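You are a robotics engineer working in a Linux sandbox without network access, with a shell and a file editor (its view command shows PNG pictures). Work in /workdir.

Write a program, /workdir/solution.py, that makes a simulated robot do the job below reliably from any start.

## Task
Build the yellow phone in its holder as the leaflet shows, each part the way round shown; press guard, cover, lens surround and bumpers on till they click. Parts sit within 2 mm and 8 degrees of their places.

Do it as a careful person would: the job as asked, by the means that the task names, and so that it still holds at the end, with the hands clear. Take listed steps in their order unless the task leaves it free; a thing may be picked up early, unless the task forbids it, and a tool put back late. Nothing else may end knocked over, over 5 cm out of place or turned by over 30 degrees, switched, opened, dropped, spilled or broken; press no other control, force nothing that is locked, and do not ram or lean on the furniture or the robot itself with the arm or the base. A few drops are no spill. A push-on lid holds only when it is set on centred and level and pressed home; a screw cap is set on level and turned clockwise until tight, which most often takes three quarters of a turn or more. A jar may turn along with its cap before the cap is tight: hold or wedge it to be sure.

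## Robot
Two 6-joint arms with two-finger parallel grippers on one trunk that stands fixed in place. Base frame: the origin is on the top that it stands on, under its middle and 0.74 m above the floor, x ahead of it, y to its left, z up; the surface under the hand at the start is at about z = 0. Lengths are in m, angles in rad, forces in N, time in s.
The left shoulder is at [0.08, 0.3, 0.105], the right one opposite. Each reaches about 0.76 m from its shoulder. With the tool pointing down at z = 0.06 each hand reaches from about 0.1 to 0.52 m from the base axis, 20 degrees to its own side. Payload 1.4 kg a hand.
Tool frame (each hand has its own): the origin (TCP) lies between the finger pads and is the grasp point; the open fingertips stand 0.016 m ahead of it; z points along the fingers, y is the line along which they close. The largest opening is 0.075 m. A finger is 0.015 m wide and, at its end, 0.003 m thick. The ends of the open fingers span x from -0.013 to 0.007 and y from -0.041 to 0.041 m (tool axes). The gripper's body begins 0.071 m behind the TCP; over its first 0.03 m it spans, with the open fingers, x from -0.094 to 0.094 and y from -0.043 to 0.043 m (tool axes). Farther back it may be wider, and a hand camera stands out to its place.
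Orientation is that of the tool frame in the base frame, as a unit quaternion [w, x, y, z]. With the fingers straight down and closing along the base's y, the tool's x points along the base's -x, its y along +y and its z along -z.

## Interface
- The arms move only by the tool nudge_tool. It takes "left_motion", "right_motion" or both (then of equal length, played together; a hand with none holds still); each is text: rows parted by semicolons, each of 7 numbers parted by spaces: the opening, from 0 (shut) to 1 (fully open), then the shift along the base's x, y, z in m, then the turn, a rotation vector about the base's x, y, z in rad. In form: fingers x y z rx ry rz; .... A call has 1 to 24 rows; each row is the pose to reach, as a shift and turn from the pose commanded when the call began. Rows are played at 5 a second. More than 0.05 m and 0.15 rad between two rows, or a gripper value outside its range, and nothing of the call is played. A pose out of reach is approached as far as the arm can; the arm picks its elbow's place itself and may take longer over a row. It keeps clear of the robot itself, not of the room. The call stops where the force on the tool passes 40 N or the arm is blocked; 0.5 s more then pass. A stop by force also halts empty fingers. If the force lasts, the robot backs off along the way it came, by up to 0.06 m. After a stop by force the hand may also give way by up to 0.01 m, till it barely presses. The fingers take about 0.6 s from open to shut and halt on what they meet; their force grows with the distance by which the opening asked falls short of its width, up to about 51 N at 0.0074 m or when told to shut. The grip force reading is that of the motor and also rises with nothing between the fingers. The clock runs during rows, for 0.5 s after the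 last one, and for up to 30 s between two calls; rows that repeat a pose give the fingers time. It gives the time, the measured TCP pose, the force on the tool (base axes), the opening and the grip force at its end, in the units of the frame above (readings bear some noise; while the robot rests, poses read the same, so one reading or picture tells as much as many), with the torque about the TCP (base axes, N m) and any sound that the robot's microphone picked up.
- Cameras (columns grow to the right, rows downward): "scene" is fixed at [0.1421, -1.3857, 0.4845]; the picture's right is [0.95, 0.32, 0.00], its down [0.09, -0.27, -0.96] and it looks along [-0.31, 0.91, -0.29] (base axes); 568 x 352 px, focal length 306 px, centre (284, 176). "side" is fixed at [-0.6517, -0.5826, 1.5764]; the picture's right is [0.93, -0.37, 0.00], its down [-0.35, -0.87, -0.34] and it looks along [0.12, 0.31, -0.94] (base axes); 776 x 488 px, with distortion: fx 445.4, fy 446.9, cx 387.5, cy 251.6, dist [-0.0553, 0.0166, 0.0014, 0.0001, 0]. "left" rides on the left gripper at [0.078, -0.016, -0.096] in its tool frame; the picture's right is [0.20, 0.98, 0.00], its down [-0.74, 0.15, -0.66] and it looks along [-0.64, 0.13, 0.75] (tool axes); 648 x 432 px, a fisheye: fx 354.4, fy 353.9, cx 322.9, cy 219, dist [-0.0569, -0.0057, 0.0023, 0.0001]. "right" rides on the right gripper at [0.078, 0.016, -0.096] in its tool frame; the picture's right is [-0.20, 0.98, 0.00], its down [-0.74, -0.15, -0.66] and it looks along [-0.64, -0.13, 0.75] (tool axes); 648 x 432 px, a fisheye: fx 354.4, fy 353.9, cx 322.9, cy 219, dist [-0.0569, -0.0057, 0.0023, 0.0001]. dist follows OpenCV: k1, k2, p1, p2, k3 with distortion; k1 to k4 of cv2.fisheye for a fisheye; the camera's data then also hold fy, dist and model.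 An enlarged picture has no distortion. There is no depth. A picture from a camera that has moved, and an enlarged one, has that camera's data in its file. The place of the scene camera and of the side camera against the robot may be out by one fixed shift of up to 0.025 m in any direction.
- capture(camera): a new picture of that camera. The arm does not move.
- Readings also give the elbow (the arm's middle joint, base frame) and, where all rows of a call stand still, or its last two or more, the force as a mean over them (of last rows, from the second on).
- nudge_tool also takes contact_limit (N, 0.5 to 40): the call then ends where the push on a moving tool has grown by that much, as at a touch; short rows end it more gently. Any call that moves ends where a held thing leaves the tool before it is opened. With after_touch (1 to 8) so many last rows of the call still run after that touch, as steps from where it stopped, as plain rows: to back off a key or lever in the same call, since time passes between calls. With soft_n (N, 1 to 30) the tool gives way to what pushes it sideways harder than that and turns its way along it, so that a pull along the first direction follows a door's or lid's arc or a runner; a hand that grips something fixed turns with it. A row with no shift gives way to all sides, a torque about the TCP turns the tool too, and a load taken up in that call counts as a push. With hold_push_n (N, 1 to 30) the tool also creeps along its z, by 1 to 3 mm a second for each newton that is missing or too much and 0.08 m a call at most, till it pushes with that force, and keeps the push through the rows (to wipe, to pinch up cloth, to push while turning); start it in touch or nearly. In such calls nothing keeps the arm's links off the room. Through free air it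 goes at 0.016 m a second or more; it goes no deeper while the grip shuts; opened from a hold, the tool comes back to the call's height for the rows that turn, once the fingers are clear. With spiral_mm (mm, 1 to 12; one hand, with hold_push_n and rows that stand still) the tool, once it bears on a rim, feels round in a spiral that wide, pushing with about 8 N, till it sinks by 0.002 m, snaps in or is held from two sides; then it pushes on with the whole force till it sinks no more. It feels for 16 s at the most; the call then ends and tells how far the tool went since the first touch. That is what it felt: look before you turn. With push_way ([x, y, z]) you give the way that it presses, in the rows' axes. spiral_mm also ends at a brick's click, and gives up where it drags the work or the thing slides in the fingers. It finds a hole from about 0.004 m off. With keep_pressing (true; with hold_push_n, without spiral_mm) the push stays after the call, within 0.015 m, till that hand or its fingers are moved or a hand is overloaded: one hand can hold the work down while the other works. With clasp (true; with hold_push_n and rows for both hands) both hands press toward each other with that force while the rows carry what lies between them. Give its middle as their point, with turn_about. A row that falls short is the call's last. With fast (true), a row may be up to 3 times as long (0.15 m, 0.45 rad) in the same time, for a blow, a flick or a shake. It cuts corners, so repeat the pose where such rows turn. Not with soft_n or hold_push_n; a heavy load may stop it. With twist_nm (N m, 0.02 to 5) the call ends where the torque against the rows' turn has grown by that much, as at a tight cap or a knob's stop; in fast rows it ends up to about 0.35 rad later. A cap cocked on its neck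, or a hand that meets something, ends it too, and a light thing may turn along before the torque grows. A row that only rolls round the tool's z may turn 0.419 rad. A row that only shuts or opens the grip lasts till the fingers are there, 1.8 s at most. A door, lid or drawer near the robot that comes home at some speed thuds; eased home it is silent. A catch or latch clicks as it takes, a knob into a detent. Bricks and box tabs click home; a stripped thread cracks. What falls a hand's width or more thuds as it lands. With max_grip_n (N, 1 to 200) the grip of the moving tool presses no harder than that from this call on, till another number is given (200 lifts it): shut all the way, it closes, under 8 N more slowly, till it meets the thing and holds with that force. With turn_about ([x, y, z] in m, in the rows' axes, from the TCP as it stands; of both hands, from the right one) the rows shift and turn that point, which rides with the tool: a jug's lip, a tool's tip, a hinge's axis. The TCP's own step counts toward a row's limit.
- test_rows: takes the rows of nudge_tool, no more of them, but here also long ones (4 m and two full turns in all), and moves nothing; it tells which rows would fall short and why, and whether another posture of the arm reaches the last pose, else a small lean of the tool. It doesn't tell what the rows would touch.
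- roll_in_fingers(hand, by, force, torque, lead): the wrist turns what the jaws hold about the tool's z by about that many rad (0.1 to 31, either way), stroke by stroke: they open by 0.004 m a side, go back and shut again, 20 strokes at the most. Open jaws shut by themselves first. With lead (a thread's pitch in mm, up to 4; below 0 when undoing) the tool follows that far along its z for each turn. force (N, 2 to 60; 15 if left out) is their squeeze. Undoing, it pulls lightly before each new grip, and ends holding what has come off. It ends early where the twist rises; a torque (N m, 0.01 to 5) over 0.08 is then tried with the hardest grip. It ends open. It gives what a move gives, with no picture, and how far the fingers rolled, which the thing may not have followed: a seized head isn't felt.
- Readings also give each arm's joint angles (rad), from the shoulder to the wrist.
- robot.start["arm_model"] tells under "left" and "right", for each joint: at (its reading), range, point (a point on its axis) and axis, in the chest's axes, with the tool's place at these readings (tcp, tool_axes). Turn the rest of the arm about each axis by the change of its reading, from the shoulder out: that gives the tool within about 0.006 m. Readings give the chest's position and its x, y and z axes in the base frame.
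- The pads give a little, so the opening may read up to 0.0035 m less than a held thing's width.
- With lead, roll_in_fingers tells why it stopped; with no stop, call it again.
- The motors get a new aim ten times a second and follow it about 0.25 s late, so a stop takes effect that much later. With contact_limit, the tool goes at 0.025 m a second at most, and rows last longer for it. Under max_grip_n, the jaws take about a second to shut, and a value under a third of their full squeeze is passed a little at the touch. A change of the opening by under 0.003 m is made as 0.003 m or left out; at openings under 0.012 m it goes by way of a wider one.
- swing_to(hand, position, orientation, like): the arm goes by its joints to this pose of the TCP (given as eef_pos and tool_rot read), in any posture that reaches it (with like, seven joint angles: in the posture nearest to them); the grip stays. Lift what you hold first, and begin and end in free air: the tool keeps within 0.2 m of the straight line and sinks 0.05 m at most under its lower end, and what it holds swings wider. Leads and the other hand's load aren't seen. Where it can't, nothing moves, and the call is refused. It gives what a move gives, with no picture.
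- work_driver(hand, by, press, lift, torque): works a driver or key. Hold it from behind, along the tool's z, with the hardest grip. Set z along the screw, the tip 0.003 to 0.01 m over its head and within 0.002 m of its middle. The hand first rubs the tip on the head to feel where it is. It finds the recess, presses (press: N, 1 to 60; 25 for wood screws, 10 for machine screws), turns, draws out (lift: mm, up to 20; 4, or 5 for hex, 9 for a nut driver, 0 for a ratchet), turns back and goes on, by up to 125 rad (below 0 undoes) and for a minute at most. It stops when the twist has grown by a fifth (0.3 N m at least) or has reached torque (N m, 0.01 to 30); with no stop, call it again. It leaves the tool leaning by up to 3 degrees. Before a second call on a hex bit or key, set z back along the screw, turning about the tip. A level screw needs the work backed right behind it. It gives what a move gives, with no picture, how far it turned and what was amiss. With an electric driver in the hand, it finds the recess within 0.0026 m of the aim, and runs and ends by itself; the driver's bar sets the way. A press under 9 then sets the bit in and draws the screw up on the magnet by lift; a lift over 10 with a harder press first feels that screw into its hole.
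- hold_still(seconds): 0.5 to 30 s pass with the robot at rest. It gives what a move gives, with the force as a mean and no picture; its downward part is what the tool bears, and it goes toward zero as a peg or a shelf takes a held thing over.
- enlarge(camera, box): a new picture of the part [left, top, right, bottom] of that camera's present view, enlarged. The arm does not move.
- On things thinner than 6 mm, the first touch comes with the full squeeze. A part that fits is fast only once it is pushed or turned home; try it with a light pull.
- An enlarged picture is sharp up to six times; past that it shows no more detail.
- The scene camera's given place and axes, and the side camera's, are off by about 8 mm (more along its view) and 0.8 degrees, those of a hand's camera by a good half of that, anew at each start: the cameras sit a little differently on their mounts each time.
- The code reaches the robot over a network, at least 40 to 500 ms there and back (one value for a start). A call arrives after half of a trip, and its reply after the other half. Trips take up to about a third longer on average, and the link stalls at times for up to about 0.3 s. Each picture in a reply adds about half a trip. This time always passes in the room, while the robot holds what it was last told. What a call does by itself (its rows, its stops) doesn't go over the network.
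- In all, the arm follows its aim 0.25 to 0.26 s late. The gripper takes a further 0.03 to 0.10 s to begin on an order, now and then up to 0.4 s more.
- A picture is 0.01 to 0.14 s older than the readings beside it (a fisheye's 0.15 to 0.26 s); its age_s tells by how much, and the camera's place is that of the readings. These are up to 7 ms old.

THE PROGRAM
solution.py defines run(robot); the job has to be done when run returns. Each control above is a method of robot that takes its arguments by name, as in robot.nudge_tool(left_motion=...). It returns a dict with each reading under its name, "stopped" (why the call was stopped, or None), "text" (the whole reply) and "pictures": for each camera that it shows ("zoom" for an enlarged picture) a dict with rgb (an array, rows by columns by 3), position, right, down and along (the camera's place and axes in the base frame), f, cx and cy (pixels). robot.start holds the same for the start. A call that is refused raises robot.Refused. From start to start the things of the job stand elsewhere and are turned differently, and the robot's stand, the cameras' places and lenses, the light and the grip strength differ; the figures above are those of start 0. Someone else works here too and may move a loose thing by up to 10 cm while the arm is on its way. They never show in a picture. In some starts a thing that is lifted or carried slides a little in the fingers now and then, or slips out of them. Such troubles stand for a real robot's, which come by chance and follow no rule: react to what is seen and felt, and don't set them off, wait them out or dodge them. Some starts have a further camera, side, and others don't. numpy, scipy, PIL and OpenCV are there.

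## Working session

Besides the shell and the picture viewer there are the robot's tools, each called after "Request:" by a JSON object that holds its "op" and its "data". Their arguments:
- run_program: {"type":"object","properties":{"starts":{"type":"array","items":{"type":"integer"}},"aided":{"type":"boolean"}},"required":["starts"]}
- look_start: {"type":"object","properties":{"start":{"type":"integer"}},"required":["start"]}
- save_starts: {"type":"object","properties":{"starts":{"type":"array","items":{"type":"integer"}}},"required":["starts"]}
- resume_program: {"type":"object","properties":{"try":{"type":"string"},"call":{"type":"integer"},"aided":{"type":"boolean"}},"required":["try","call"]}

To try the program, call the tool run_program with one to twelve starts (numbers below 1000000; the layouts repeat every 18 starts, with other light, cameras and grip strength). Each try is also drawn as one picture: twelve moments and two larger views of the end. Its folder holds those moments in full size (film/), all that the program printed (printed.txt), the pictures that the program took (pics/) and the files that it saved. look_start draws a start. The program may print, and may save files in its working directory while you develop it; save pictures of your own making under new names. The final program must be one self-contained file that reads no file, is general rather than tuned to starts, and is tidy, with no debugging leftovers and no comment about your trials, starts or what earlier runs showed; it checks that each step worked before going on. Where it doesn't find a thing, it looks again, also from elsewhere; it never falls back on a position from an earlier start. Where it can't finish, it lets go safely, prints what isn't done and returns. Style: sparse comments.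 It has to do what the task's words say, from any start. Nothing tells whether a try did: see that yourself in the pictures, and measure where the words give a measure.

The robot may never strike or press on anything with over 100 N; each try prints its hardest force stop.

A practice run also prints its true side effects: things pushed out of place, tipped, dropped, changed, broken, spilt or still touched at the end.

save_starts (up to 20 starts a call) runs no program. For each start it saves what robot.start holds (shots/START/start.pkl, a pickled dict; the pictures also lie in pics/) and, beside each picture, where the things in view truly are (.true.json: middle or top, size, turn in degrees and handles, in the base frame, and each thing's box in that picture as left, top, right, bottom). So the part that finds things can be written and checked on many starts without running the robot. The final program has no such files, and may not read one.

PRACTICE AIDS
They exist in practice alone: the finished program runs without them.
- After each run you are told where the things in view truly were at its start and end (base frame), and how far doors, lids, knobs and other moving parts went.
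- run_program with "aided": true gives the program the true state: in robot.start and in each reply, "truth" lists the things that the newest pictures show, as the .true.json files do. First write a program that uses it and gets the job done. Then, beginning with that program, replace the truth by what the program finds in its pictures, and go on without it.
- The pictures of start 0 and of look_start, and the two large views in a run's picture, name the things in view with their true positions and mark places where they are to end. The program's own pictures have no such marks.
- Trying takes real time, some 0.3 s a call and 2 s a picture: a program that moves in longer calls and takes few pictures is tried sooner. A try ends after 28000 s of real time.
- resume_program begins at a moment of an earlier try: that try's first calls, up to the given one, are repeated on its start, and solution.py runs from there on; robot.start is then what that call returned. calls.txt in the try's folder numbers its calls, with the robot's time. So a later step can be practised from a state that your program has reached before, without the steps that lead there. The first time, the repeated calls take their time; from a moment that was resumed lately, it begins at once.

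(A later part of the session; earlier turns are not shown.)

```bash
cd /workdir; sed -n 1,760p src/k_work.py
```

```text
class Job:
    """Both arms and what they know of the bench."""

    def __init__(self, robot):
        self.bench = Bench()
        self.arms = [Arm(robot, side, self.bench.fixed) for side in ('left', 'right')]
        self.refuted, self.refusal = [], robot.Refused

    @property
    def clicked(self):
        return any(arm.clicked for arm in self.arms)

    def go(self, arm, T, grip=None):
        """Rises, crosses over and comes down to T, with the other arm out of the way."""
        for other in self.arms:
            if other is not arm:
                park(other)
        step = gap(T, arm.tool)
        if norm(step[:2]) > 6 or norm(step[3:]) > 0.1:
            if arm.tool[2, 3] < CRUISE - 3:
                arm.rise(CRUISE - arm.tool[2, 3])
            if grip is not None and grip < arm.grip:
                arm.fingers(grip)
            arm.travel(shifted(T, max(CRUISE - T[2, 3], 0) * Z), grip, rest=0)
        if not arm.line(T, grip, pace=10, rest=1):
            arm.bar(T)

    def nearest(self, point):
        return sorted(self.arms, key=lambda arm: norm(point - arm.shoulder) + 60 * arm.parked)

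    def face(self, point, height, rolls, arms=None):
        """Brings a hand to look at a point; gives its arm, or None."""
        for arm in arms or self.nearest(point):
            for T in facing(arm, point, height, rolls):
                try:
                    self.go(arm, T, OPEN)
                    return arm
                except Trouble:
                    continue
        return None

    def look(self, arm, point, radius, rough, *without):
        """An enlarged view round a point. What it shows of the phone or the mat corrects the hand's pose."""
        view = arm.look(point, radius)
        others = self.bench.solids(point, 2 * radius, *without)
        if arm.load:
            others += placed(arm.load.part.kind.shape.solids, arm.tool @ arm.load.hold)
        covered = any(part.seated and part.kind is COVER for part in self.bench.parts)
        doubt, reaches = ([3, 3, 2.5] + [0.5 * DEG] * 3, (7, 4, 2, 1, 0.5)) if rough else (
            [1, 1, 1] + [0.2 * DEG] * 3, (2, 1, 0.5))
        trust = (1, 0, 0) if OUTER.covers(point[None])[0] and radius < 100 else (1, 0.3, 0.6)
        fit = arm.fit_rig(view, doubt, reaches, trust, covered, others)
        trace('  rig %.2f' % fit.support, fit.count, gap(fit.T, arm.tool)[:3], gap(fit.T, arm.tool)[3:] / DEG, 'sd', np.sqrt(np.diag(fit.covariance))[:3])  #DBG
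        arm.height_known = fit.count > 30 and fit.support > 0.4 and fit.covariance[2, 2] < 0.25
        if fit.count > 30 and fit.support > 0.4:
            if rough and fit.count > 80 and len(arm.sightings) < 30:
                arm.note_sighting(fit)
            arm.local = gap(fit.T, arm.true_pose(arm.q, arm.errors))
        view.T = arm.camera
        return view

    def scan(self, point, roll, arms=None):
        """A view from high up of what lies round a point, with its arm; or None."""
        rolls = (roll, 0.7 * roll, 0) if roll else (0, 1.3, -1.3)
        if arm := self.face(point, 150, rolls, arms):
            view = self.look(arm, point, 110, True)
            log('tile', arm, view, P=point)  #DBG
            return view, arm
        return None

    def is_new(self, part):
        return self.bench.lacks(part.kind) and not part.among(self.refuted) and not any(
            part.overlaps(other) for other in self.bench.parts)

    def survey(self):
        """Finds the phone with both hands, then the leaflet and the parts."""
        for arm, other in zip(self.arms, self.arms[::-1]):
            park(other)
            settle_in(arm)
        self.bench.add_robot(*(arm.shoulder for arm in self.arms))
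        scans = []
        for arm in self.arms[::-1]:
            for point, roll in tiles(arm, self.bench.robot):
                if not any(norm(point - seen) < 1 for _, _, seen in scans) and (scan := self.scan(point, roll, [arm])):
                    scans.append((*scan, point))
        foot = find_leaflet([view for view, _, _ in scans])
        trace('leaflet', foot is not None and foot[:2, 3])  #DBG
        if foot is not None:
            self.bench.add_leaflet(foot)
        for thorough in (False, True):
            kinds = [kind for kind in KINDS if self.bench.lacks(kind)]
            for part in by_worth(part for view, arm, point in scans if kinds
                                 for part in sift(Sight(view, arm, self.bench), kinds, point, (340, 340), thorough)):
                if (thorough or part.sure) and self.is_new(part):
                    self.bench.add(part)
                    trace('  adopt', describe(part))  #DBG

    def leads(self, kind, near, shift):
        """Likely finds of a part, first round a point and then all over the bench; the doubtful ones last."""
        near = np.r_[near[:2], MAT_TOP]
        around = [(near, 0)] + [(near + turn(Z * a * DEG) @ X * 60, roll)
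                                for a, roll in ((0, 1.3), (90, -1.3), (180, 1.3), (270, -1.3))]
        everywhere = sorted((tile for arm in self.arms for tile in tiles(arm, self.bench.robot)),
                            key=lambda tile: norm(tile[0] - near))
        doubtful = []
        for stops in (around, everywhere):
            for point, roll in stops:
                if scan := self.scan(point + shift, roll):
                    found = by_worth(sift(Sight(*scan, self.bench), [kind], point + shift, (340, 340), True))
                    trace('  leads', [describe(part) for part in found[:3]])  #DBG
                    doubtful += found
                    yield from (part for part in found if part.sure)
            fresh = (part for part in by_worth(doubtful) if self.is_new(part))
            yield from islice(fresh, 2 if stops is around else 5)

    def search(self, kind, near):
        for shift in (0 * X, 30 * X + 45 * Y, 30 * X - 45 * Y):
            for lead in self.leads(kind, near, shift):
                if self.is_new(lead) and (part := self.inspect(lead)):
                    return part
            self.refuted.clear()
            # It may have been taken for another part.
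            for other in list(self.bench.parts):
                if other in self.bench.parts and not other.seated and self.bench.lacks(kind) and mistakable(kind, other.kind):
                    self.inspect(other)
            if not self.bench.lacks(kind):
                raise Trouble(f'the {kind.name} was taken for another part')
        raise Lost(f'the {kind.name} was not found')

    def inspect(self, part):
        """Has a close look at a part, from more sides if in doubt. Gives it as it truly lies, or None."""
        kind, point = part.kind, part.middle
        self.bench.parts = [known for known in self.bench.parts if known is not part]
        rivals = [other for other in KINDS if mistakable(kind, other) and (
            self.bench.lacks(other) or any(known.kind is other and not known.sure for known in self.bench.parts))]
        sights, guesses, best = [], [], None
        for rolls in ((0, 0.7, -0.7), (1.3, 1.8, 0.7), (-1.3, -1.8, -0.7)):
            if arm := self.face(point, 55, rolls):
                sights.append(Sight(self.look(arm, point, max(60, kind.radius + 20), True), arm, self.bench))
                guesses += sights[-1].examine(rivals, part)[:6]
                best = next(iter(by_worth(agreed(sights, guesses) if sights[1:] else guesses)), None)
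                trace('  inspect', describe(best))  #DBG
                log('inspect', arm, sights[-1].view, parts=[best])  #DBG
                if plain(best, sights) if best and best.worth > 0 else sights[1:]:
                    break
        if best and best.kind is BUMPER:
            sight = max(sights, key=lambda sight: abs(sight.facing(best)))
            if sight.closed_end_shows(best) != (sight.facing(best) > 0):
                best.T = sights[-1].laid(BUMPER, BUMPER.twins(best.T)[0]).T
        # Whether a part is in its place can be felt later, so there its outline is proof enough.
        if best and best.support > 0.4 and (best.share > min(0, 0.7 - best.support) or (
                best.support > 0.45 and lies_at(best, nearest_place(best)) and not best.among(self.refuted))):
            if not self.bench.lacks(best.kind):
                self.bench.parts.remove(min((known for known in self.bench.parts if known.kind is best.kind and not known.seated),
                                            key=lambda known: known.worth))
            self.bench.add(best)
            if best.kind is kind:
                return best
        self.refuted.append(part)
        return None

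    def feel_ground(self, arm, T):
        """Learns the hand's height by touching what lies under the open fingers at T."""
        relief, tips = self.bench.relief(), hand_points(arm.opening - 0.6, arm.opening, 0)
        for depth in range(5, 14, 4):
            arm.line(shifted(T, (relief.lift(T, tips) - depth) * Z), pace=2, rest=1)
            if arm.read[2, 3] - arm.aim[2, 3] > 3:
                trace('  ground', relief.lift(arm.tool, tips))  #DBG
                arm.local[2] += np.clip(relief.lift(arm.tool, tips), -4, 4)
                return

    def track(self, arm, move, rough):
        """Finds the part anew from the hand that is about to take it."""
        part = move.part
        sight = Sight(self.look(arm, part.middle, max(60, part.kind.radius + 15), rough, part), arm, self.bench, [part])
        shift, spin = (3, 4) if rough else (1.5, 2)
        doubt = doubt_in(pose(), (shift, shift, 0.05), (0.1, 0.1, spin)) if part.flat else doubt_in(
            pose(), (shift, shift, 0.5), [spin] * 3)
        seen = sight.follow(part, 2 * shift, doubt)
        trace('  track', describe(seen), gap(seen.T, part.T)[:3], gap(seen.T, part.T)[3:] / DEG)  #DBG
        log('track', arm, sight.view, parts=[seen])  #DBG
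        if seen.support < 0.35 or seen.share < -0.55 or seen.T[:3, 2] @ part.T[:3, 2] < 0.7:
            raise Trouble(f'the {part.kind.name} is not as it was')
        part.T = seen.T
        return part.T @ inv(move.hold)

    def pick(self, move):
        arm, part = move.arm, move.part
        tool = part.T @ inv(move.hold)
        up = unit(Z - tool[:3, 1] * tool[2, 1])
        self.go(arm, shifted(tool, 18 * up), move.opening)
        tool, between = self.track(arm, move, True), False
        for _ in range(5):
            if not between:
                arm.line(shifted(tool, (part.kind.size[2] + 5) * up), pace=4)
                arm.settle(shifted(tool, (part.kind.size[2] + 5) * up), 1)
                tool = self.track(arm, move, False)
                if not arm.line(tool, pace=3):
                    arm.bar(tool)
                if part.flat and not arm.height_known and part.bottom < 1:
                    self.feel_ground(arm, tool)
            between = arm.settle(tool, 0.6, 0.35, min(2 + (move.opening - move.width) / 4, 4))
            tool = self.track(arm, move, False)
            miss = gap(tool, arm.tool)[:3] @ tool[:3, :3]
            trace('  miss', miss)  #DBG
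            if (abs(miss) < (1.2, 1, 0.6 if part.kind.chunky else 0.45)).all():
                break
        # Rubber is met gently, lest it shoot out of the fingers.
        grip, force = (7, 5) if part.kind is BUMPER else (0, 18)
        arm.fingers(grip, max_grip_n=force)
        arm.fingers(0)
        trace('  held', arm.opening, move.width)  #DBG
        if not -(4.5 if part.kind is BUMPER else 2.2) < arm.opening - move.width < 1.2:
            arm.barred.append(tool)
            raise Trouble(f'the fingers did not get hold of the {part.kind.name}')
        # The pads have centred the part and squared it to themselves.
        hold = inv(arm.tool) @ part.T
        way = hold[:3, :3] @ move.hold[1, :3]
        hold = shifted(hold, spin=np.cross(way, Y) * (Z + X if part.kind.symmetry else X))
        move.hold = shifted(hold, -apply(hold, part.kind.body.z[1] / 2 * Z)[1] * Y)
        arm.load = move
        self.bench.parts.remove(part)
        arm.rise(8, pace=4)

    def shove(self, part, planner):
        """Pushes a part along the ground with one finger."""
        arm = min(self.arms, key=lambda arm: norm(part.middle - arm.shoulder))
        park(arm)
        for (start, end), opening in planner.shoves(arm, part)[:100]:
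            inward = unit((arm.shoulder - start[:3, 3]) * (1, 1, 0))
            above = shifted(start, CRUISE * Z)
            if arm.allows(shifted(np.array([shifted(above, -70 * inward), above, start, end]), 3 * inward), opening):
                break
        else:
            raise Trouble(f'no way to take the {part.kind.name}')
        trace('===== shove', arm.side, start[:3, 3], end[:3, 3], start[:3, 2], opening)  #DBG
        move = Move(arm, part, inv(start) @ part.T, 0, opening, None, 0)
        self.go(arm, shifted(start, 20 * Z), opening)
        off = gap(self.track(arm, move, True), start)[:3] * (1, 1, 0)
        arm.settle(shifted(start, off + (part.kind.size[2] + 5) * Z), 1)
        self.feel_ground(arm, shifted(start, off))
        arm.line(shifted(start, off + 0.5 * Z), pace=3, rest=1)
        arm.line(shifted(end, off + 0.5 * Z), pace=4, rest=1)
        part.T = shifted(part.T, end[:3, 3] - start[:3, 3])
        arm.line(shifted(arm.tool, 3 * unit(start[:3, 3] - end[:3, 3])), pace=4)
        arm.rise(15, pace=5)

    def in_hand(self, arm, move, view, prior, rough):
        """The hold as the view shows it."""
        part, tool = Part(move.part.kind, arm.tool @ move.hold), arm.tool
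        sight = Sight(view, arm, self.bench)
        if rough:
            seen = sight.follow(part, 4, doubt_in(tool, (1.5, 0.3, 1.5), (0.5, 6, 0.7)), tool[:3, 1])
            slide = gap(seen.T, part.T)
            if norm(slide[:3]) > 1.2 or norm(slide[3:]) > 3 * DEG:
                prior = inv(tool) @ seen.T
            trace('  slide', describe(seen), slide[:3], slide[3:] / DEG)  #DBG
            part = seen
        seen = sight.judge(part.kind, part.T, doubt_in(tool, (0.4, 0.25, 0.25), (0.3, 0.6, 0.6)), (1, 0.6, 0.4), tool @ prior)
        if seen.support < 0.65:
            slid = sight.follow(seen, 3, doubt_in(tool, (1.5, 0.4, 1), (3, 6, 2)), tool[:3, 1])
            if slid.support > max(seen.support + 0.15, 0.55):
                trace('  slide', describe(slid), gap(slid.T, seen.T)[:3], gap(slid.T, seen.T)[3:] / DEG)  #DBG
                seen, prior = slid, inv(tool) @ slid.T
        move.hold = inv(tool) @ seen.T
        trace('  in hand', describe(seen), gap(move.hold, prior)[:3], gap(move.hold, prior)[3:] / DEG)  #DBG
        log('in hand', arm, view, parts=[seen])  #DBG
        return prior

    def let_go(self, arm):
        """Opens just enough. Fingers that jam on something would lift it, so they try again higher up."""
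        move, opening = arm.load, min(arm.load.width + 2.6, OPEN)
        for _ in range(4):
            move.part.T, arm.load = arm.tool @ move.hold, None
            arm.fingers(opening, max_grip_n=200)
            arm.fingers(opening)
            if arm.opening > opening - 0.8:
                break
            trace('  JAMMED', arm.opening, opening)  #DBG
            arm.fingers(0)
            arm.rise(2, pace=1)
        self.bench.parts.append(move.part)
        arm.rise(14, pace=3)

    def stage(self, move):
        """Sets the held part down on the mat."""
        arm, relief = move.arm, self.bench.relief()
        self.go(arm, shifted(move.goal @ inv(move.hold), 10 * Z))
        view = self.look(arm, arm.tool[:3, 3], 65, True)
        self.in_hand(arm, move, view, move.hold, True)
        goal = move.goal if tilt_of(move.goal @ inv(move.hold)) > 139 * DEG else arm.tool @ move.hold
        tool = goal @ inv(move.hold)
        points = np.vstack([move.outline, hand_points(move.width, move.width + 3, 0)])
        tool = shifted(tool, relief.lift(tool, points) * Z)
        arm.settle(shifted(tool, 2 * Z), 1)
        arm.line(shifted(tool, -1.2 * Z), pace=1, rest=1)
        self.let_go(arm)

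    def line_up(self, move, prior, height, rough=False):
        """Looks at the held part and gives its miss from the pose at that height over its goal."""
        arm, goal = move.arm, move.goal
        view = self.look(arm, goal[:3, 3] + 5 * Z, view_radius(move.part.kind, goal), rough)
        prior[:] = self.in_hand(arm, move, view, prior, rough)
        miss = gap(shifted(goal, height * Z), arm.tool @ move.hold)
        trace('  miss', miss[:3], miss[3:] / DEG)  #DBG
        return norm(miss[:2]) + abs(miss[5]) * move.part.kind.radius / 2, -miss[2]

    def insert(self, move):
        """Lines the held part up over its place, and lowers it in or lets it drop the last bit."""
        arm, kind, relief, prior = move.arm, move.part.kind, self.bench.relief(), move.hold.copy()

        def at(height):
            return shifted(move.goal @ inv(move.hold), height * Z)

        high = max(kind.mouth, move.clear(relief)) + 2.5
        self.go(arm, at(high + 3))
        self.line_up(move, prior, high + 3, True)
        caught = True
        for k in range(7):
            low = max(kind.mouth, move.drop(relief)) + 0.8
            if caught and high > low + 3:
                for _ in range(3):
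                    arm.settle(at(high), 0.5)
                    if self.line_up(move, prior, high)[0] < 0.6:
                        break
                arm.line(at(low), pace=2)
            arm.settle(at(low), 0.35, 0.45)
            aside, above = self.line_up(move, prior, low)
            caught = above > 1.3
            trace('  down %.1f/%.1f/%.1f' % (high, low, above))  #DBG
            if aside < 0.36 + 0.07 * k and above < 0.7 + 0.1 * k:
                break
        drop = move.drop(relief)
        trace('  drop', drop, 'mouth', kind.mouth)  #DBG
        if drop < kind.mouth - 0.5:
            arm.circle(at(drop - 1.5), np.r_[0, 1, 2, 2.5, np.linspace(3, 0, 12)], 0.15)
            if drop > 0.5:
                arm.circle(at(drop + 0.3), np.linspace(2, 0, 8))
        self.let_go(arm)

    def touch(self, arm, top, height):
        """Comes down lightly on something; if the hand strays on the way, again with that made up for."""
        aim = top
        for k in range(3):
            if k:
                trace('  STRAY', gap(arm.tool, top)[:2])  #DBG
                aim = shifted(aim, 0.8 * gap(top, arm.tool)[:3] * (1, 1, 0))
                arm.rise(height + 4, pace=4)
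            arm.settle(shifted(aim, height * Z), 0.7)
            arm.line(shifted(aim, -5 * Z), pace=2, rest=1)
            if norm(gap(top, arm.tool)[:2]) < 2.2:
                break

    def push(self, arm, top, most):
        """Presses ever harder, keeping the hand from tipping, till it clicks."""
        lean = np.zeros(3)
        for depth in range(13, 100, 7):
            if self.clicked or arm.force[2] > most or not arm.line(shifted(top, -depth * Z, lean), pace=3, rest=1):
                break
            lean += gap(top, arm.tool)[3:]
        arm.line(shifted(top, -4 * Z), pace=8, rest=1)

    def seat(self, part):
        """Presses a part home, rubbing it about if it sits too high, and checks that it is in."""
        kind, goal = part.kind, nearest_place(part)
        point, radius = goal[:3, 3] + 3 * Z, view_radius(part.kind, goal)
        part.T = goal
        options = [(*pressing_pose(arm, part, self.bench.relief(), self.bench.relief(part)), arm) for arm in self.arms]
        _, top, opening, arm = min(options, key=lambda option: option[0])
        if top is None:
            raise Trouble(f'no way to press the {kind.name}')
        if arm.parked:
            self.go(arm, shifted(top, 20 * Z), OPEN)
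        for rub in (0, 4, 6):
            sight = Sight(self.look(arm, point, radius, not arm.local.any(), part), arm, self.bench, [part])
            seen = sight.follow(Part(kind, shifted(goal, kind.clicks * Z)), 3, doubt_in(goal, (1.5, 1.5, 0.7), (4, 4, 4)))
            off = gap(seen.T, goal)
            trace('  left', describe(seen), off[:3], off[3:] / DEG)  #DBG
            log('left', arm, sight.view, parts=[seen])  #DBG
            if seen.support < 0.3 or not lies_at(seen, goal):
                break
            self.go(arm, shifted(top, 9 * Z), opening)
            self.look(arm, point, radius, True)
            if rub:
                self.touch(arm, shifted(top, off[:3] * (1, 1, 0)), 5 + kind.clicks)
                arm.circle(shifted(top, -3 * Z), np.r_[0, 1, 2, 3, [rub] * 6, np.linspace(rub, 0, 12)], 0)
                arm.rise(8, pace=4)
            self.touch(arm, top, 3 + kind.clicks)
            if kind.clicks:
                self.push(arm, top, kind.push)
                part.seated = self.clicked
                trace('  pressed', rub, '0', self.clicked, arm.side)  #DBG
            else:
                self.look(arm, point, radius, False)
                heights = heights_over(part, arm.tool)
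                part.seated = heights.min() < 1.1 and heights.max() > -1.1 and off[2] < 2 and norm(off[3:5]) < 5.5 * DEG
                trace('  pressed', rub, 'high %.2f %.2f' % (heights.min(), heights.max()), gap(arm.tool, top)[:2])  #DBG
            arm.rise(16, pace=5)
            if part.seated:
                return
            arm.fingers(OPEN)
            if not kind.clicks and heights.max() < -1.4:
                self.bench.parts.remove(part)
                self.refuted.append(part)
                raise Trouble(f'the {kind.name} is not where it seemed to be')
        part.T = seen.T if seen.support > 0.3 else goal
        raise Trouble(f'the {kind.name} did not go home')

    def free_hands(self):
        """Sets down what a hand still holds, and lifts it clear."""
        for arm in self.arms:
            if arm.load:
                part = arm.load.part
                spot = min(free_spots([arm], part.kind, self.bench.relief()), key=lambda spot: norm(spot - arm.tool[:3, 3]))
                arm.load.goal = pose(spot + 5 * Z, (arm.tool @ arm.load.hold)[:3, :3])
                self.stage(arm.load)
            elif not arm.parked and arm.tool[2, 3] < CRUISE - 3:
                arm.fingers(max(arm.grip, min(arm.opening + 4, OPEN)) if arm.opening > 3 else arm.grip, max_grip_n=200)
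                arm.rise(CRUISE - arm.tool[2, 3], pace=6)

    def install(self, kind, place):
        near, coaxed = place[:3, 3], False
        for arm in self.arms:
            arm.clicked, arm.barred = False, []
        for _ in range(24):
            try:
                self.free_hands()
                loose = [part for part in self.bench.parts if part.kind is kind and not part.seated]
                part = min(loose, key=lambda part: norm(part.middle - place[:3, 3]), default=None)
                near = part.middle if part else near
                part = part and self.inspect(part) or self.search(kind, near)
                planner = Planner(self.arms, self.bench, part, place)
                move = planner.plan(part)
                if lies_at(part, place) and not (move and coaxed):
                    coaxed = True
                    return self.seat(part)
                if not move:
                    for arm in self.arms:
                        arm.barred.clear()
                    self.shove(part, planner)
                    continue
                trace('=====', kind.name, move.arm.side, 'final' if move.final else 'relay', 'cost %.1f' % move.cost, 'hold', move.hold[:3, 3], 'tilts', 180 - tilt_of(part.T @ inv(move.hold)) / DEG, 180 - tilt_of(move.goal @ inv(move.hold)) / DEG, move.width, move.opening, move.goal[:3, 3])  #DBG
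                self.pick(move)
                self.arms[0].clicked = self.arms[1].clicked = coaxed = False
                if not move.final:
                    self.stage(move)
                    continue
                self.insert(move)
                coaxed = True
                return self.seat(part)
            except Slipped as trouble:
                print(f'{kind.name}: it slipped out of the fingers')
                trace('!!! slipped')  #DBG
                fallen = trouble.args[0]
                fallen.T = shifted(fallen.T, self.bench.relief().lift(fallen.T, kind.hull) * Z)
                self.bench.parts.append(fallen)
            except (Trouble, self.refusal) as trouble:
                print(f'{kind.name}: {trouble}')
                trace('!!!', trouble)  #DBG
        raise Lost(f'the {kind.name} is not in its place')


def mistakable(kind, other):
    return 0.6 < other.radius / kind.radius < 1.6


def nearest_place(part):
    """Of the poses that are right for a part, the one nearest to its own."""
    places = [T for place in part.kind.places for T in part.kind.alike(place)]
    return min(places, key=lambda T: norm(gap(T, part.T) * (1, 1, 1, 10, 10, 10)))


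def lies_at(part, place):
    """Whether a part is so near its place that a finger can coax it in."""
    offs = gap(part.kind.alike(place), part.T)
    return norm(offs[0, :2]) < 5 and norm(offs[:, 3:]).min() < 25 * DEG


def heights_over(part, tool):
    """How far the shut fingers stand over a part, were they a little off to this side or that."""
    relief = Relief()
    relief.add(part)
    return -relief.lift(shifted(tool, 0.7 * np.array([X, Y, -X, -Y])), hand_points(-0.6, 0, 0))


def view_radius(kind, goal):
    """Wide enough to show the part and the nearer end of the phone."""
    return max(45, kind.radius + 15, 92 - abs(goal[1, 3]))


def run(robot):
    job = Job(robot)
    steps = [(kind, place) for kind in KINDS for place in kind.places]
    try:
        job.survey()
        while steps:
            job.install(*steps[0])
            steps.pop(0)
    except (Trouble, Lost, robot.Refused) as trouble:
        print(f'Gave up: {trouble}. Not built in:', ', '.join(kind.name for kind, _ in steps))
    for step in (job.free_hands, *(partial(park, arm) for arm in job.arms)):
        try:
            step()
        except (Trouble, robot.Refused) as trouble:
            print(trouble)
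```

```bash
cd /workdir; cat src/i_sight.py src/h_bench.py
```

```text
# Per colour: log brightness against the mat's, log red / green, log blue / green; then their spreads.
TINTS = np.array([
    (-0.05, -0.72, 0.34, 0.35, 0.07, 0.05), (-0.85, -0.06, 0.05, 0.22, 0.07, 0.08), (-0.45, -0.07, 0.05, 0.2, 0.05, 0.05),
    (0.27, -0.05, 0.02, 0.25, 0.05, 0.045), (0.12, 0.04, -0.12, 0.35, 0.035, 0.035), (0.0, -0.03, 0.01, 0.17, 0.05, 0.045),
    (0.47, -0.02, -0.01, 0.18, 0.04, 0.04), (-0.28, 0.82, -0.03, 0.22, 0.15, 0.12), (-0.1, 0.52, -0.95, 0.25, 0.09, 0.24),
    (-0.2, 0.36, -0.68, 0.25, 0.08, 0.2), (-0.12, 0.19, -0.8, 0.25, 0.06, 0.16), (-0.52, -0.92, -0.42, 0.25, 0.17, 0.1),
    (-0.43, -0.48, 0.64, 0.25, 0.1, 0.1)])
BLUE_MAT = 0
ALL_COLOURS = range(len(TINTS))


def tint_density(tint, colour, side):
    """The log density of a colour; side faces are darker, and bluer above the mat."""
    mean, spread = TINTS[colour, :3], np.diag(TINTS[colour, 3:] ** 2)
    if side:
        bounce = np.array([-0.06, -0.19, 0.14])
        mean, spread = mean + bounce - 0.42 * X, 1.3 * spread + np.outer(bounce, bounce)
    root = np.linalg.cholesky(inv(spread)).T
    far = cv2.transform(tint, np.c_[root, -root @ mean])
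    return np.float32(np.log(np.linalg.det(root))) - 4.5 * np.log1p(cv2.transform(far * far, np.ones((1, 3)) / 6))


def measure_tint(view, balance):
    """Brightness and colour of each pixel, freed from the light; the mat in view updates the balance."""
    rgb = view.smooth(0.7)
    small = rgb[4::8, 4::8]
    r, g, b = np.moveaxis(small, -1, 0) + 1
    mat = (g > 1.6 * r) & (b > 1.12 * g) & (b < 1.7 * g) & (g > 40) & (b < 250)
    if mat.sum() > 300:
        balance.append(np.median(small[mat] / g[mat, None], 0))
    gains = ((0.455, 1, 1.43) / np.median(balance, 0)).astype(np.float32)
    r, g, b = np.moveaxis(small * gains, -1, 0) + 1
    table = (abs(r / g - 1.04) < 0.05) & (abs(b / g - 0.88) < 0.05)
    weight = (mat | table).astype(np.float32) + 1e-6
    light = np.log(g / np.where(table, 1.19, 1)).astype(np.float32)
    overall = (light * weight).sum() / weight.sum()
    near = [cv2.GaussianBlur(a, (0, 0), 7) for a in (weight * (light - overall), weight)]
    light = cv2.resize(overall + near[0] / (near[1] + 0.05), rgb.shape[1::-1])
    logs = np.log(rgb * gains * (120 / np.exp(light))[..., None] + 8) - np.float32(np.log(128))
    return np.minimum(cv2.transform(logs, np.array([[1 / 3] * 3, [1, -1, 0], [0, -1, 1]])), np.float32([0.6, 9, 9]))


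def fit_part(view, kind, T, doubt, reaches, others=(), prior=None):
    def edges(T):
        points, tangents, outward, rim, _ = kind.shape.visible_edges(T, view.eye, others)
        return points, tangents, outward, np.where(rim, 1, 0.5), lambda inner, _, outer: norm(
            (inner - outer) * np.sqrt(200 / (inner + outer + 20).mean(-1, keepdims=True)))

    return Fit(view, edges, T, doubt, reaches, prior)


def attitudes(kind, leaning):
    """The orientations to try for a part."""
    if leaning:
        k = np.arange(120) + 0.5
        tips = np.arccos(1 - k / 60)[:, None] * np.c_[np.cos(2.4 * k), np.sin(2.4 * k), 0 * k]
        spins = np.arange(0, 360 / (kind.symmetry or 360), 15) * DEG
        return (turn(tips)[:, None] @ turn(Z * spins[:, None])).reshape(-1, 3, 3)
    sides = [(0 * X, kind.symmetry or 360), (np.pi * X, kind.symmetry or 360)]
    if kind.chunky:
        sides += [(np.pi / 2 * axis, 1) for axis in (X, Y)[:1 + (kind.symmetry == 2)]]
    step = 10 if kind.radius < 20 else 5
    return np.array([turn(Z * yaw * DEG) @ turn(tip) for tip, n in sides for yaw in np.arange(0, 360 / n, step)])


class Sight:
    """Looks for parts in a view, against what is known to be there already."""

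    def __init__(self, view, arm, bench, without=()):
        self.view, self.arm, self.bench, self.without = view, arm, bench, without
        self.relief = bench.relief(*without)
        self.hand = arm.hand_solids(view.T @ inv(arm.mount(arm.errors)))
        self.known = np.zeros(view.rgb.shape[:2], np.uint16)
        for points, colours, alone in bench.scenery(without):
            self.mark(points, colours, alone)
        for points in arm.hand_hulls(view.T @ inv(arm.mount(arm.errors))):
            self.mark(points, ALL_COLOURS)
        tint = measure_tint(view, arm.balance)
        self.density = np.empty((2, len(TINTS), *self.known.shape), np.float16)
        for side, colour in np.ndindex(self.density.shape[:2]):
            self.density[side, colour] = tint_density(tint, colour, side)
        # Metal may glint, the table does not.
        self.density[:, TABLE] -= 30 * np.maximum(tint[..., 0] - 0.42, 0)
        self.density[0, SILVER] = np.maximum(self.density[0, SILVER], self.density[0, [PALE, WHITE]].max(0) - 1)
        self.weigh()

    def mark(self, points, colours, alone=False):
        """Notes the colours that a known thing brings into the picture."""
        points = points[unit(points - self.view.eye) @ self.view.T[:3, 2] > 0.1]
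        if len(points) > 2:
            mask = np.zeros(self.known.shape, np.uint8)
            cv2.fillConvexPoly(mask, cv2.convexHull(self.view.project(points).astype(np.int32)), 1)
            mask = (mask if alone else cv2.dilate(mask, np.ones((7, 7), np.uint8))) > 0
            self.known[mask] = sum(1 << c for c in set(colours)) | self.known[mask] * (not alone)

    def weigh(self):
        ground = np.maximum(self.density[0, [BLUE_MAT, TABLE]].astype(np.float32).max(0), 0.5)
        for c in ALL_COLOURS:
            ground = np.where(self.known & (1 << c), np.maximum(ground, self.density[:, c].astype(np.float32).max(0)), ground)
        self.evidence = np.empty_like(self.density)
        for side, colour in np.ndindex(self.density.shape[:2]):
            self.evidence[side, colour] = np.clip((self.density[side, colour] - ground) / 3, -1, 1)
        self.evidence[:, :, self.known == sum(1 << c for c in ALL_COLOURS)] = 0
        # Metal that does not face up mirrors whatever is near.
        self.evidence[1, [SILVER, GOLD]] = np.maximum(self.evidence[0, [SILVER, GOLD]], -0.15)
        self.evidence[..., [0, -1], :] = self.evidence[..., [0, -1]] = 0

    def agree(self, colours, up, uv, table=None):
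        """The evidence for colours at pixels."""
        h, w = self.known.shape
        u, v = np.clip(uv[..., 0] + 0.5, 0, w - 1).astype(int), np.clip(uv[..., 1] + 0.5, 0, h - 1).astype(int)
        return (self.evidence if table is None else table).ravel()[(((up < 0.8) * len(TINTS) + colours) * h + v) * w + u]

    def clues(self, kind, middle, size):
        """Points whose surroundings show the colours of a part."""
        axes = [np.arange(-s / 2, s / 2, 1.5) for s in size]
        points = np.stack(np.meshgrid(*axes, [0], indexing='ij'), -1)[:, :, 0] + (*middle[:2], MAT_TOP + 4)
        best = self.evidence[:, kind.colours].astype(np.float32).max((0, 1))
        found = np.maximum(sample(cv2.blur(best, (3, 3)), self.view.project(points)), 0) * self.view.sees(points)
        mean = cv2.GaussianBlur(found.astype(np.float32), (0, 0), kind.radius / 3.3)
        peak = (mean == cv2.dilate(mean, np.ones((int(kind.radius) // 2 * 2 + 1,) * 2))) & (mean > 0.12)
        alone = mean - cv2.GaussianBlur(mean, (0, 0), kind.radius / 1.2)
        peak &= (alone > 0.05) & self.bench.open_to_view(points)
        return points[peak][np.argsort(-alone[peak])]

    def rests(self, kind, point, R):
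        """The poses on the ray through a point in which a part, turned by R, rests on something."""
        under = -((kind.hull - kind.middle) @ R[2]).min()
        levels = np.arange(32, -1, -0.25)
        ray = (point - self.view.eye) / (point - self.view.eye)[2]
        ground = self.relief.at(point + ray * (levels + under - point[2])[:, None])
        levels = set(ground[abs(ground - levels) < 0.2])
        if MAT_TOP in levels and not kind.chunky and R[2, 2] > 0.99:
            levels.add(STAND)
        if np.float32(PARTITION) in levels:
            levels.add(FLOOR)
        return [pose(point + ray * (z + under - point[2]) - R @ kind.middle, R) for z in levels]

    def colour_scores(self, kind, faces, R, point, steps, offsets=0):
        """How much of the picture a part explains, for each step from the point and each orientation."""
        normals = faces[:, 3:6] @ np.swapaxes(R, 1, 2)
        weight = faces[:, 6] * np.maximum(normals @ unit(self.view.eye - point), 0)
        shown = np.argsort(-weight, 1)[:, :len(faces) * 6 // 10]
        uv = self.view.project((faces[shown, :3] - kind.middle) @ np.swapaxes(R, 1, 2) + point + offsets)
        weight, up = np.take_along_axis(weight, shown, 1), np.take_along_axis(normals[..., 2], shown, 1)
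        shifts = self.view.project(point + steps) - self.view.project(point)
        return np.array([(weight * self.agree(faces[shown, 7].astype(int), up, uv + s)).sum(1) for s in shifts])

    def lattice(self, n, spread):
        return np.stack(np.mgrid[-n:n + 1, -n:n + 1], -1).reshape(-1, 2) * spread / n @ self.view.T[:3, :2].T

    def guesses(self, kind, point, spread, R, axes, most):
        """The distinct poses near a point that fit the colours best, refined by turns about the axes."""
        steps = self.lattice(4 if len(R) < 400 else 3, spread)
        scores = self.colour_scores(kind, kind.sparse, R, point, steps)
        least = max(0.6 * scores.max(), 0.03 * np.prod(kind.size[:2]))
        while scores.max() > least and (most := most - 1) >= 0:
            k, m = np.unravel_index(scores.argmax(), scores.shape)
            scores[:, (R * R[m]).sum((1, 2)) > 2.6] = 0
            middle, best = point + steps[k], R[m]
            for size in (1, 0.6, 0.35):
                turns = turn(np.vstack([0 * Z, axes, -axes]) * size * 9 * DEG / max(kind.radius / 15, 1)) @ best
                fine = self.lattice(1, size * spread / 6)
                near = self.colour_scores(kind, kind.shape.faces, turns, middle, fine)
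                k, m = np.unravel_index(near.argmax(), near.shape)
                middle, best = middle + fine[k], turns[m]
            yield middle, best

    def judge(self, kind, T, doubt, reaches, prior=None):
        """A part fitted to the edges, with how much of the picture it explains and how well."""
        others = self.hand + self.bench.solids(T[:3, 3], 25 + kind.radius, *self.without)
        fit = fit_part(self.view, kind, T, doubt, reaches, others, prior)
        part = Part(kind, fit.T)
        part.covariance = fit.covariance
        points, area, colours, up = kind.shape.visible_faces(fit.T, self.view.eye, others)
        uv = self.view.project(points)
        area = area * self.view.inside(uv)
        colour = area @ self.agree(colours, up, uv)
        part.share, part.support = colour / (area.sum() + 0.2 * np.prod(kind.size[:2])), fit.support
        own = np.max([self.agree(c, up, uv, self.density) for c in kind.colours], 0)
        misplaced = (area * (up > 0.8)) @ np.minimum(own - self.agree(colours, up, uv, self.density), 2)
        part.worth = colour - 0.8 * misplaced + 2.5 * fit.count * kind.step * (2 * fit.support - 0.6)
        if not part.flat and np.ptp(self.relief.at(apply(fit.T, 1.2 * kind.hull))) < 1:
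            part.worth -= 0.6 * abs(part.worth)  # Nothing is known there that it could lean on.
        if part.middle[0] > MAT.at[0] + MAT.half[0] + 5 and part.bottom > MAT_TOP:
            part.worth = part.support = 0  # Only a drawing in the leaflet.
        return part

    def facing(self, part):
        return unit(self.view.eye - part.middle) @ part.T[:3, 2]

    def closed_end_shows(self, bumper):
        """The closed end of a bumper is of one even colour; the other has the hole."""
        T = self.laid(BUMPER, bumper.T if self.facing(bumper) > 0 else BUMPER.twins(bumper.T)[0]).T
        angles = np.arange(0, 360, 15)[:, None] * DEG
        rings = np.hstack([np.cos(angles), np.sin(angles), 0 * angles]) * np.array([1, 1.9, 2.8])[:, None, None]
        red = sample(self.view.smooth(0.7), self.view.project(apply(T, rings + BUMPER.size[2] * Z)))[..., 0]
        trace('  even %.2f facing %.2f' % (np.percentile(red, 12) / np.percentile(red, 85), self.facing(bumper)))  #DBG
        return np.percentile(red, 12) > 0.76 * np.percentile(red, 85)

    def laid(self, kind, T):
        doubt = doubt_in(pose(), (1.5, 1.5, 0.2), (0.2, 0.2, 5))
        return self.judge(kind, T, doubt, kind.step * np.array([2, 1.2, 0.7, 0.4]))

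    def lying(self, kind, point, spread, most=3):
        """The best fits of a part that lies flat near a point."""
        return [self.laid(kind, T) for middle, R in self.guesses(kind, point, spread, attitudes(kind, False), Z[None], most)
                for T in self.rests(kind, middle, R)]

    def follow(self, part, spread, doubt, axis=Z):
        """A part found again near its pose; it may have turned a little about the axis."""
        kind = part.kind
        turns = turn(axis * np.arange(-2, 3)[:, None] * 8 * DEG / max(kind.radius / 15, 1)) @ part.T[:3, :3]
        starts = [part.T] + [pose(middle - R @ kind.middle, R)
                             for middle, R in self.guesses(kind, part.middle, spread, turns, axis[None], 1)]
        reaches = kind.step * np.array([2, 1.2, 0.7, 0.4])
        return by_worth(self.judge(kind, T, doubt, reaches, part.T) for T in starts)[0]

    def propped(self, kind, T):
        """A free fit, moved along the line of sight till the part touches what is under it."""
        T = self.judge(kind, T, doubt_in(pose(), (2, 2, 2), (10, 10, 10)), kind.step * np.array([2.5, 1.6, 1])).T
        ray = unit(apply(T, kind.middle) - self.view.eye)
        poses = shifted(T, np.arange(-25, 25, 0.25)[:, None] * ray)
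        T = poses[np.argmax(self.relief.lift(poses, kind.shape.faces[:, :3]) > 0.4)]
        return self.judge(kind, T, doubt_in(pose(), (1, 1, 0.3), (5, 5, 5)), (1, 0.7, 0.4))

    def tipped(self, kind, middle, R, height):
        """The middle and orientation in which a part rests on uneven ground, on the same line of sight."""
        under = kind.shape.faces[kind.shape.faces[:, 3:6] @ R[2] < 0.5, :3] - kind.middle
        ray = (middle - self.view.eye) / (middle - self.view.eye)[2]
        middle = middle + ray * (height - middle[2])
        for size in (10, 7, 3, 1):
            turns = turn(np.mgrid[-3:4, -3:4, :1].reshape(3, -1).T * size * DEG) @ R
            lifts = self.relief.lift(pose(middle, turns), under)
            middle, R = middle + ray * lifts.min(), turns[lifts.argmin()]
        return middle, R

    def tumbled(self, kind, point, spread, most):
        """Fits of a part that has come to lie askew on other things near a point."""
        found = []
        for middle, flat in self.guesses(kind, point, spread, attitudes(kind, False), Z[None], most):
            rests = [self.tipped(kind, middle, flat, height) for height in (30, 14)]
            for middle, R in rests[:1 + (norm(rests[0][0] - rests[1][0]) > 2)]:
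                if abs(R[2]).max() < 0.9997:
                    turns = turn(Z * np.arange(-2, 3)[:, None] * 8 * DEG / max(kind.radius / 25, 1)) @ R
                    middle, R = next(self.guesses(kind, middle, spread / 2, turns, np.eye(3), 1), (middle, R))
                    found.append(self.propped(kind, pose(middle - R @ kind.middle, R)))
        return found

    def leaning(self, kind, point, most):
        """Fits of a part that stands on the table near a point and leans on the mat's edge."""
        edge = max(MAT.planes()[:-2], key=lambda plane: plane @ np.r_[point, 1])
        out, away = edge[:3], edge @ np.r_[point, 1]
        if not (kind.chunky and -15 < away < 25):
            return []
        R = attitudes(kind, True)
        body = (kind.shape.edges[::2, :3] - kind.middle) @ np.swapaxes(R, 1, 2)
        across, low = body @ out, body[..., 2].min(1, keepdims=True)
        offsets = -np.where(body[..., 2] < low + MAT_TOP, across, 0).min(1, keepdims=True) * out - (low + MAT_TOP) * Z
        stable = np.where(body[..., 2] < low + 1, across, -9).max(1) > 1
        R, offsets = R[stable], offsets[stable]
        start = np.r_[(point - away * out)[:2], MAT_TOP]
        steps = np.arange(-12, 12.1, 1.2)[:, None] * np.cross(Z, out)
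        scores = self.colour_scores(kind, kind.sparse, R, start, steps, offsets[:, None])
        starts = pose(start + steps[scores.argmax(0)] + offsets - R @ kind.middle, R)[np.argsort(-scores.max(0))]
        doubt = doubt_in(pose(), (1.5, 1.5, 0.5), (8, 8, 8))
        return by_worth(self.judge(kind, T, doubt, kind.step * np.array([3, 2, 1.2, 0.7, 0.4]))
                        for T in starts[:most * (scores.max() > 0.04 * np.prod(kind.size[:2]))])

    def with_twins(self, parts):
        parts = by_worth(parts)
        return by_worth(parts + [self.laid(part.kind, T) for part in parts[:2] for T in part.kind.twins(part.T)])

    def examine(self, kinds, last):
        """Fits of these kinds of part where one was last, best first; leaning ones too if none lies clearly flat."""
        point, spread = last.middle, 4 + last.kind.radius / 8
        found = [self.laid(last.kind, place) for place in last.kind.places if norm(place[:3, 3] - point) < 20]
        found = self.with_twins(found + [part for kind in kinds for part in self.lying(kind, point, spread, 5)])
        if not found or found[0].support < 0.8:
            found += [part for part in sift(self, [last.kind], point, (50, 50)) if part.sure]
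            found = by_worth(found)
        if not found or found[0].support < 0.8:
            starts = [(part.kind, part.T) for part in found[:2]] + [
                (last.kind, shifted(last.T, step)) for step in self.lattice(1, 3)] + [
                (kind, pose(middle - R @ kind.middle, R)) for kind in kinds if kind.chunky
                for middle, R in self.guesses(kind, point, spread, attitudes(kind, True), np.eye(3), 10)]
            found += [self.propped(*start) for start in starts]
            found += [part for kind in kinds for part in self.leaning(kind, point, 40)[:3]]
            found += self.tumbled(last.kind, point, spread, 6)
        return [part for part in self.with_twins(found) if not part.among(self.bench.parts)]


def agreed(sights, parts):
    """The fits that all the sights together bear out best, each as the last sight shows it."""
    for part in parts:
        doubt = doubt_in(pose(), (1.5, 1.5, 0.2), (0.2, 0.2, 4)) if part.flat else doubt_in(pose(), (1.5, 1.5, 0.7), [4] * 3)
        fits = [part]
        for sight in sights:
            fits.append(sight.judge(part.kind, fits[-1].T, doubt, part.kind.step * np.array([3, 2, 1.2, 0.7, 0.4])))
            if not part.flat:
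                doubt = fits[-1].covariance + doubt_in(pose(), (0.7, 0.7, 0.5), [1] * 3)
        fits[-1].worth = np.mean([fit.worth for fit in fits[1:]])
        fits[-1].support = np.mean([fit.support for fit in fits[1:]])
        fits[-1].share = max(fit.share for fit in fits[1:])
        yield fits[-1]


def plain(part, sights):
    """Whether the sights leave no doubt how the part lies."""
    usual = part.T[2, 2] > 0.5 or len(sights) > 1
    return part.flat and part.sure and part.support > (0.65 if usual else 0.8) and (
        part.kind is not BUMPER or max(abs(sight.facing(part)) for sight in sights) > 0.35)


def by_worth(parts):
    """The parts, best first; one that lies in an unusual way has to be clearly better."""
    def odds(part):
        if part.kind.radius > 25 and part.T[2, 2] < 0:
            return 0.5
        return 0.85 if not part.flat else 1 if part.T[2, 2] > 0.9 else 0.93
    return sorted(parts, key=lambda part: -min(part.worth * odds(part), part.worth))


def find_leaflet(views):
    """The pose of the leaflet's foot, where the paper begins behind the mat, or None."""
    steps, count = 0, 0
    for view in views:
        colours, points, seen = view.from_above((225, 0, LEAFLET_FOOT), (110, 640), 1.0)
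        light = np.log(colours[..., 0] + 10)
        seen = seen[4:] & seen[:-4] & (norm(points[4:] - view.eye) < 400)
        steps += np.clip(light[4:] - light[:-4], -0.1, 0.3) * (colours[:-4, :, 2] < 1.15 * colours[:-4, :, 0]) * seen
        count += seen
    steps = (steps - 0.1 * count) / np.maximum(count, 1)
    best = 20, None
    for slope in np.arange(-0.1, 0.1, 0.004):
        rows = np.arange(len(steps))[:, None] + (slope * points[0, :, 1]).round().astype(int)
        sums = np.take_along_axis(steps, np.clip(rows, 0, len(steps) - 1), 0).cumsum(1)
        score = sums[:, 420:] - sums[:, :-420]
        score[np.argmax(score.max(1) > 0.6 * score.max()) + 3:] = 0
        i, j = np.unravel_index(score.argmax(), score.shape)
        if score[i, j] > best[0]:
            foot = pose((points[i + 2, 0, 0], 0, 0), turn(-Z * slope))
            best = score[i, j], foot @ pose(Y * points[0, j + 210, 1])
    return best[1]


def sift(sight, kinds, middle, size, leaning=False):
    """All fits of these kinds of part that a view suggests."""
    found = []
    for kind in kinds:
        for point in sight.clues(kind, middle, size)[:6 if kind.radius < 15 else 2]:
            found += sight.lying(kind, point, 3 + kind.radius / 4)
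            if leaning:
                found += sight.leaning(kind, point, 20)[:1] + sight.tumbled(kind, point, 3 + kind.radius / 4, 4)
    return [part for part in found if part.share > 0.1 and part.support > 0.25]


class Part:
    def __init__(self, kind, T):
        self.kind, self.T, self.seated = kind, T, False
        self.worth = self.share = self.support = 0.0
        self.covariance = None

    @property
    def middle(self):
        return apply(self.T, self.kind.middle)

    @property
    def solids(self):
        return placed(self.kind.shape.solids, self.T)

    @property
    def sure(self):
        return self.seated or self.support > 0.5 and self.worth > 20 * self.kind.radius

    @property
    def flat(self):
        return abs(self.T[2, :3]).max() > 0.9997 or (self.kind is BUMPER and abs(self.T[2, 2]) < 0.025)

    @property
    def bottom(self):
        return apply(self.T, self.kind.hull)[:, 2].min()

    def overlaps(self, other):
        """Whether two found parts claim the same room."""
        return any((abs(apply(inv(p.T), q.middle) - p.kind.middle) < p.kind.middle + p.kind.size * (0.5, 0.5, 0) + 4).all()
                   for p, q in ((self, other), (other, self)))

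    def among(self, parts):
        return any(other.kind is self.kind and self.overlaps(other) for other in parts)


class Relief:
    """The height of everything that is in the hands' way, on a fine grid."""

    CORNER, CELL = np.array([-400, -520]), 0.5

    def __init__(self, z=None):
        self.z = np.zeros((1800, 2080), np.float32) if z is None else z.copy()

    def paint(self, points, height, cut=False):
        cells = (points[:, :2] - self.CORNER) / self.CELL - 0.5
        low = np.clip(cells.min(0).astype(int) - 1, 0, None)
        area = self.z[low[0]:int(cells[:, 0].max()) + 2, low[1]:int(cells[:, 1].max()) + 2]
        if area.size:
            mask = np.zeros(area.shape, np.uint8)
            cv2.fillConvexPoly(mask, cv2.convexHull((16 * (cells - low)[:, ::-1]).astype(np.int32)), 1, shift=4)
            area[mask > 0] = height if cut else np.maximum(area[mask > 0], height)

    def add(self, part):
        for block in part.kind.shape.blocks:
            if block.z[1] > block.z[0] and not block.hollow:
                points = apply(part.T, block.hull())
                self.paint(points, points[:, 2].max())

    def at(self, points):
        cells = ((points[..., :2] - self.CORNER) / self.CELL).astype(int)
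        return self.z[np.clip(cells[..., 0], 0, len(self.z) - 1), np.clip(cells[..., 1], 0, self.z.shape[1] - 1)]

    def lift(self, poses, points, floor=0.0):
        """How far the points, carried by each pose, have to rise to be clear."""
        points = points @ np.swapaxes(poses[..., :3, :3], -1, -2) + poses[..., None, :3, 3]
        return (np.maximum(self.at(points), floor) - points[..., 2]).max(-1)


class Bench:
    """What is known of the work place."""

    def __init__(self):
        self.parts, self.stands, self.leaflet, self.robot = [], [], None, None
        self.fixed = Relief()
        self.fixed.paint(MAT.hull(), MAT_TOP)
        for block in HOLDER + [OUTER]:
            self.fixed.paint(block.hull(), block.z[1])
        self.fixed.paint(INNER.hull(), LEDGE, cut=True)
        self.fixed.paint(BAY.hull(), PARTITION, cut=True)
        for kind in (LOGIC, BATTERY):
            self.fixed.paint(apply(kind.places[0], kind.hull * 0.95), FLOOR, cut=True)

    def add_robot(self, left, right):
        """Notes the robot's base frame, from the places of its shoulders."""
        across = unit(left - right)
        self.robot = pose((left + right) / 2, np.c_[np.cross(across, Z), across, Z]) @ pose(-60 * X)

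    def open_to_view(self, points):
        """Which points lie on the part of the table that is in front of the robot."""
        local = apply(inv(self.robot), points)
        return (local[..., 0] > 55) & (body_distance(local) > -8) & (abs(points[..., 1]) < 420)

    def add_leaflet(self, foot):
        """The leaflet leans back from its foot, away from the robot."""
        self.leaflet = apply(foot, [(LEAFLET_LEAN * max(z - LEAFLET_FOOT, 0), y, z)
                                    for z in np.linspace(0, 265, 40) for y in (-214, 214)])
        for depth in np.arange(0, 190, 1.0):
            self.fixed.paint(apply(foot, [(x, y, 0) for x in (depth - 0.5, 200) for y in (-216, 216)]),
                             LEAFLET_FOOT + 1.04 * depth / LEAFLET_LEAN + 1)

    def lacks(self, kind):
        return sum(part.kind is kind for part in self.parts) < len(kind.places)

    def add(self, part):
        self.parts.append(part)
        raised = not part.kind.chunky and part.T[2, 2] > 0.999 and abs(part.T[2, 3] - STAND) < 1
        if raised and self.fixed.at(part.middle) <= MAT_TOP and not any(
                norm(bar.mean(0) - part.middle) < 0.7 * part.kind.radius for bar in self.stands):
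            self.add_stand(part)

    def add_stand(self, part):
        """A flat part that lies raised has two bars under it, which stay."""
        size = part.kind.size[:2]
        long = size == size.max()
        for end in (0.29, -0.29):
            bar = Block(np.where(long, 5, size + (8 if part.kind is SURROUND else -5)), (MAT_TOP - STAND, 0), None,
                        at=long * size * end)
            self.stands.append(apply(part.T, bar.hull()))
            self.fixed.paint(self.stands[-1], STAND)

    def relief(self, *without):
        relief = Relief(self.fixed.z)
        for part in self.parts:
            if part not in without:
                relief.add(part)
        return relief

    def solids(self, near, reach, *without):
        """What may hide things round a point."""
        solids = [s for part in self.parts if part not in without
                  and norm(part.middle[:2] - near[:2]) < reach + part.kind.radius for s in part.solids]
        if OUTER.covers(near[None])[0] and near[2] < COVER_TOP:
            solids += WALLS
        return solids + [MAT.planes()] * int(near[2] < MAT_TOP - 1)

    def scenery(self, without):
        """Known things as corner points, their colours, and whether they hide all that came before."""
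        greys = [DARK, SLATE, SILVER, PALE, WHITE]
        if self.leaflet is not None:
            yield self.leaflet[4:], ALL_COLOURS, False
            yield self.leaflet[:6], greys, False
        for points in self.stands + [block.hull() for block in HOLDER]:
            yield points, greys[2:], False
        yield OUTER.hull(), greys + [ORANGE, AMBER, GOLD], False
        yield BAY.hull()[:4], greys, True
        for kind in (LOGIC, BATTERY):
            yield apply(kind.places[0], kind.body.hull()[:4] * 0.8), greys[2:], True
        for part in sorted(self.parts, key=lambda part: part.middle[2]):
            if part not in without:
                yield apply(part.T, part.kind.hull), part.kind.colours + [SILVER] * (part.kind is BATTERY), False
                if part.kind is COVER and part.T[2, 2] > 0:
                    yield apply(part.T, COVER.body.hull() * (0.96, 0.98, 1)), [SLATE, DARK], True
                    for stud in COVER.shape.blocks[2:6]:
                        yield apply(part.T, stud.hull()), [SILVER, PALE], False
```

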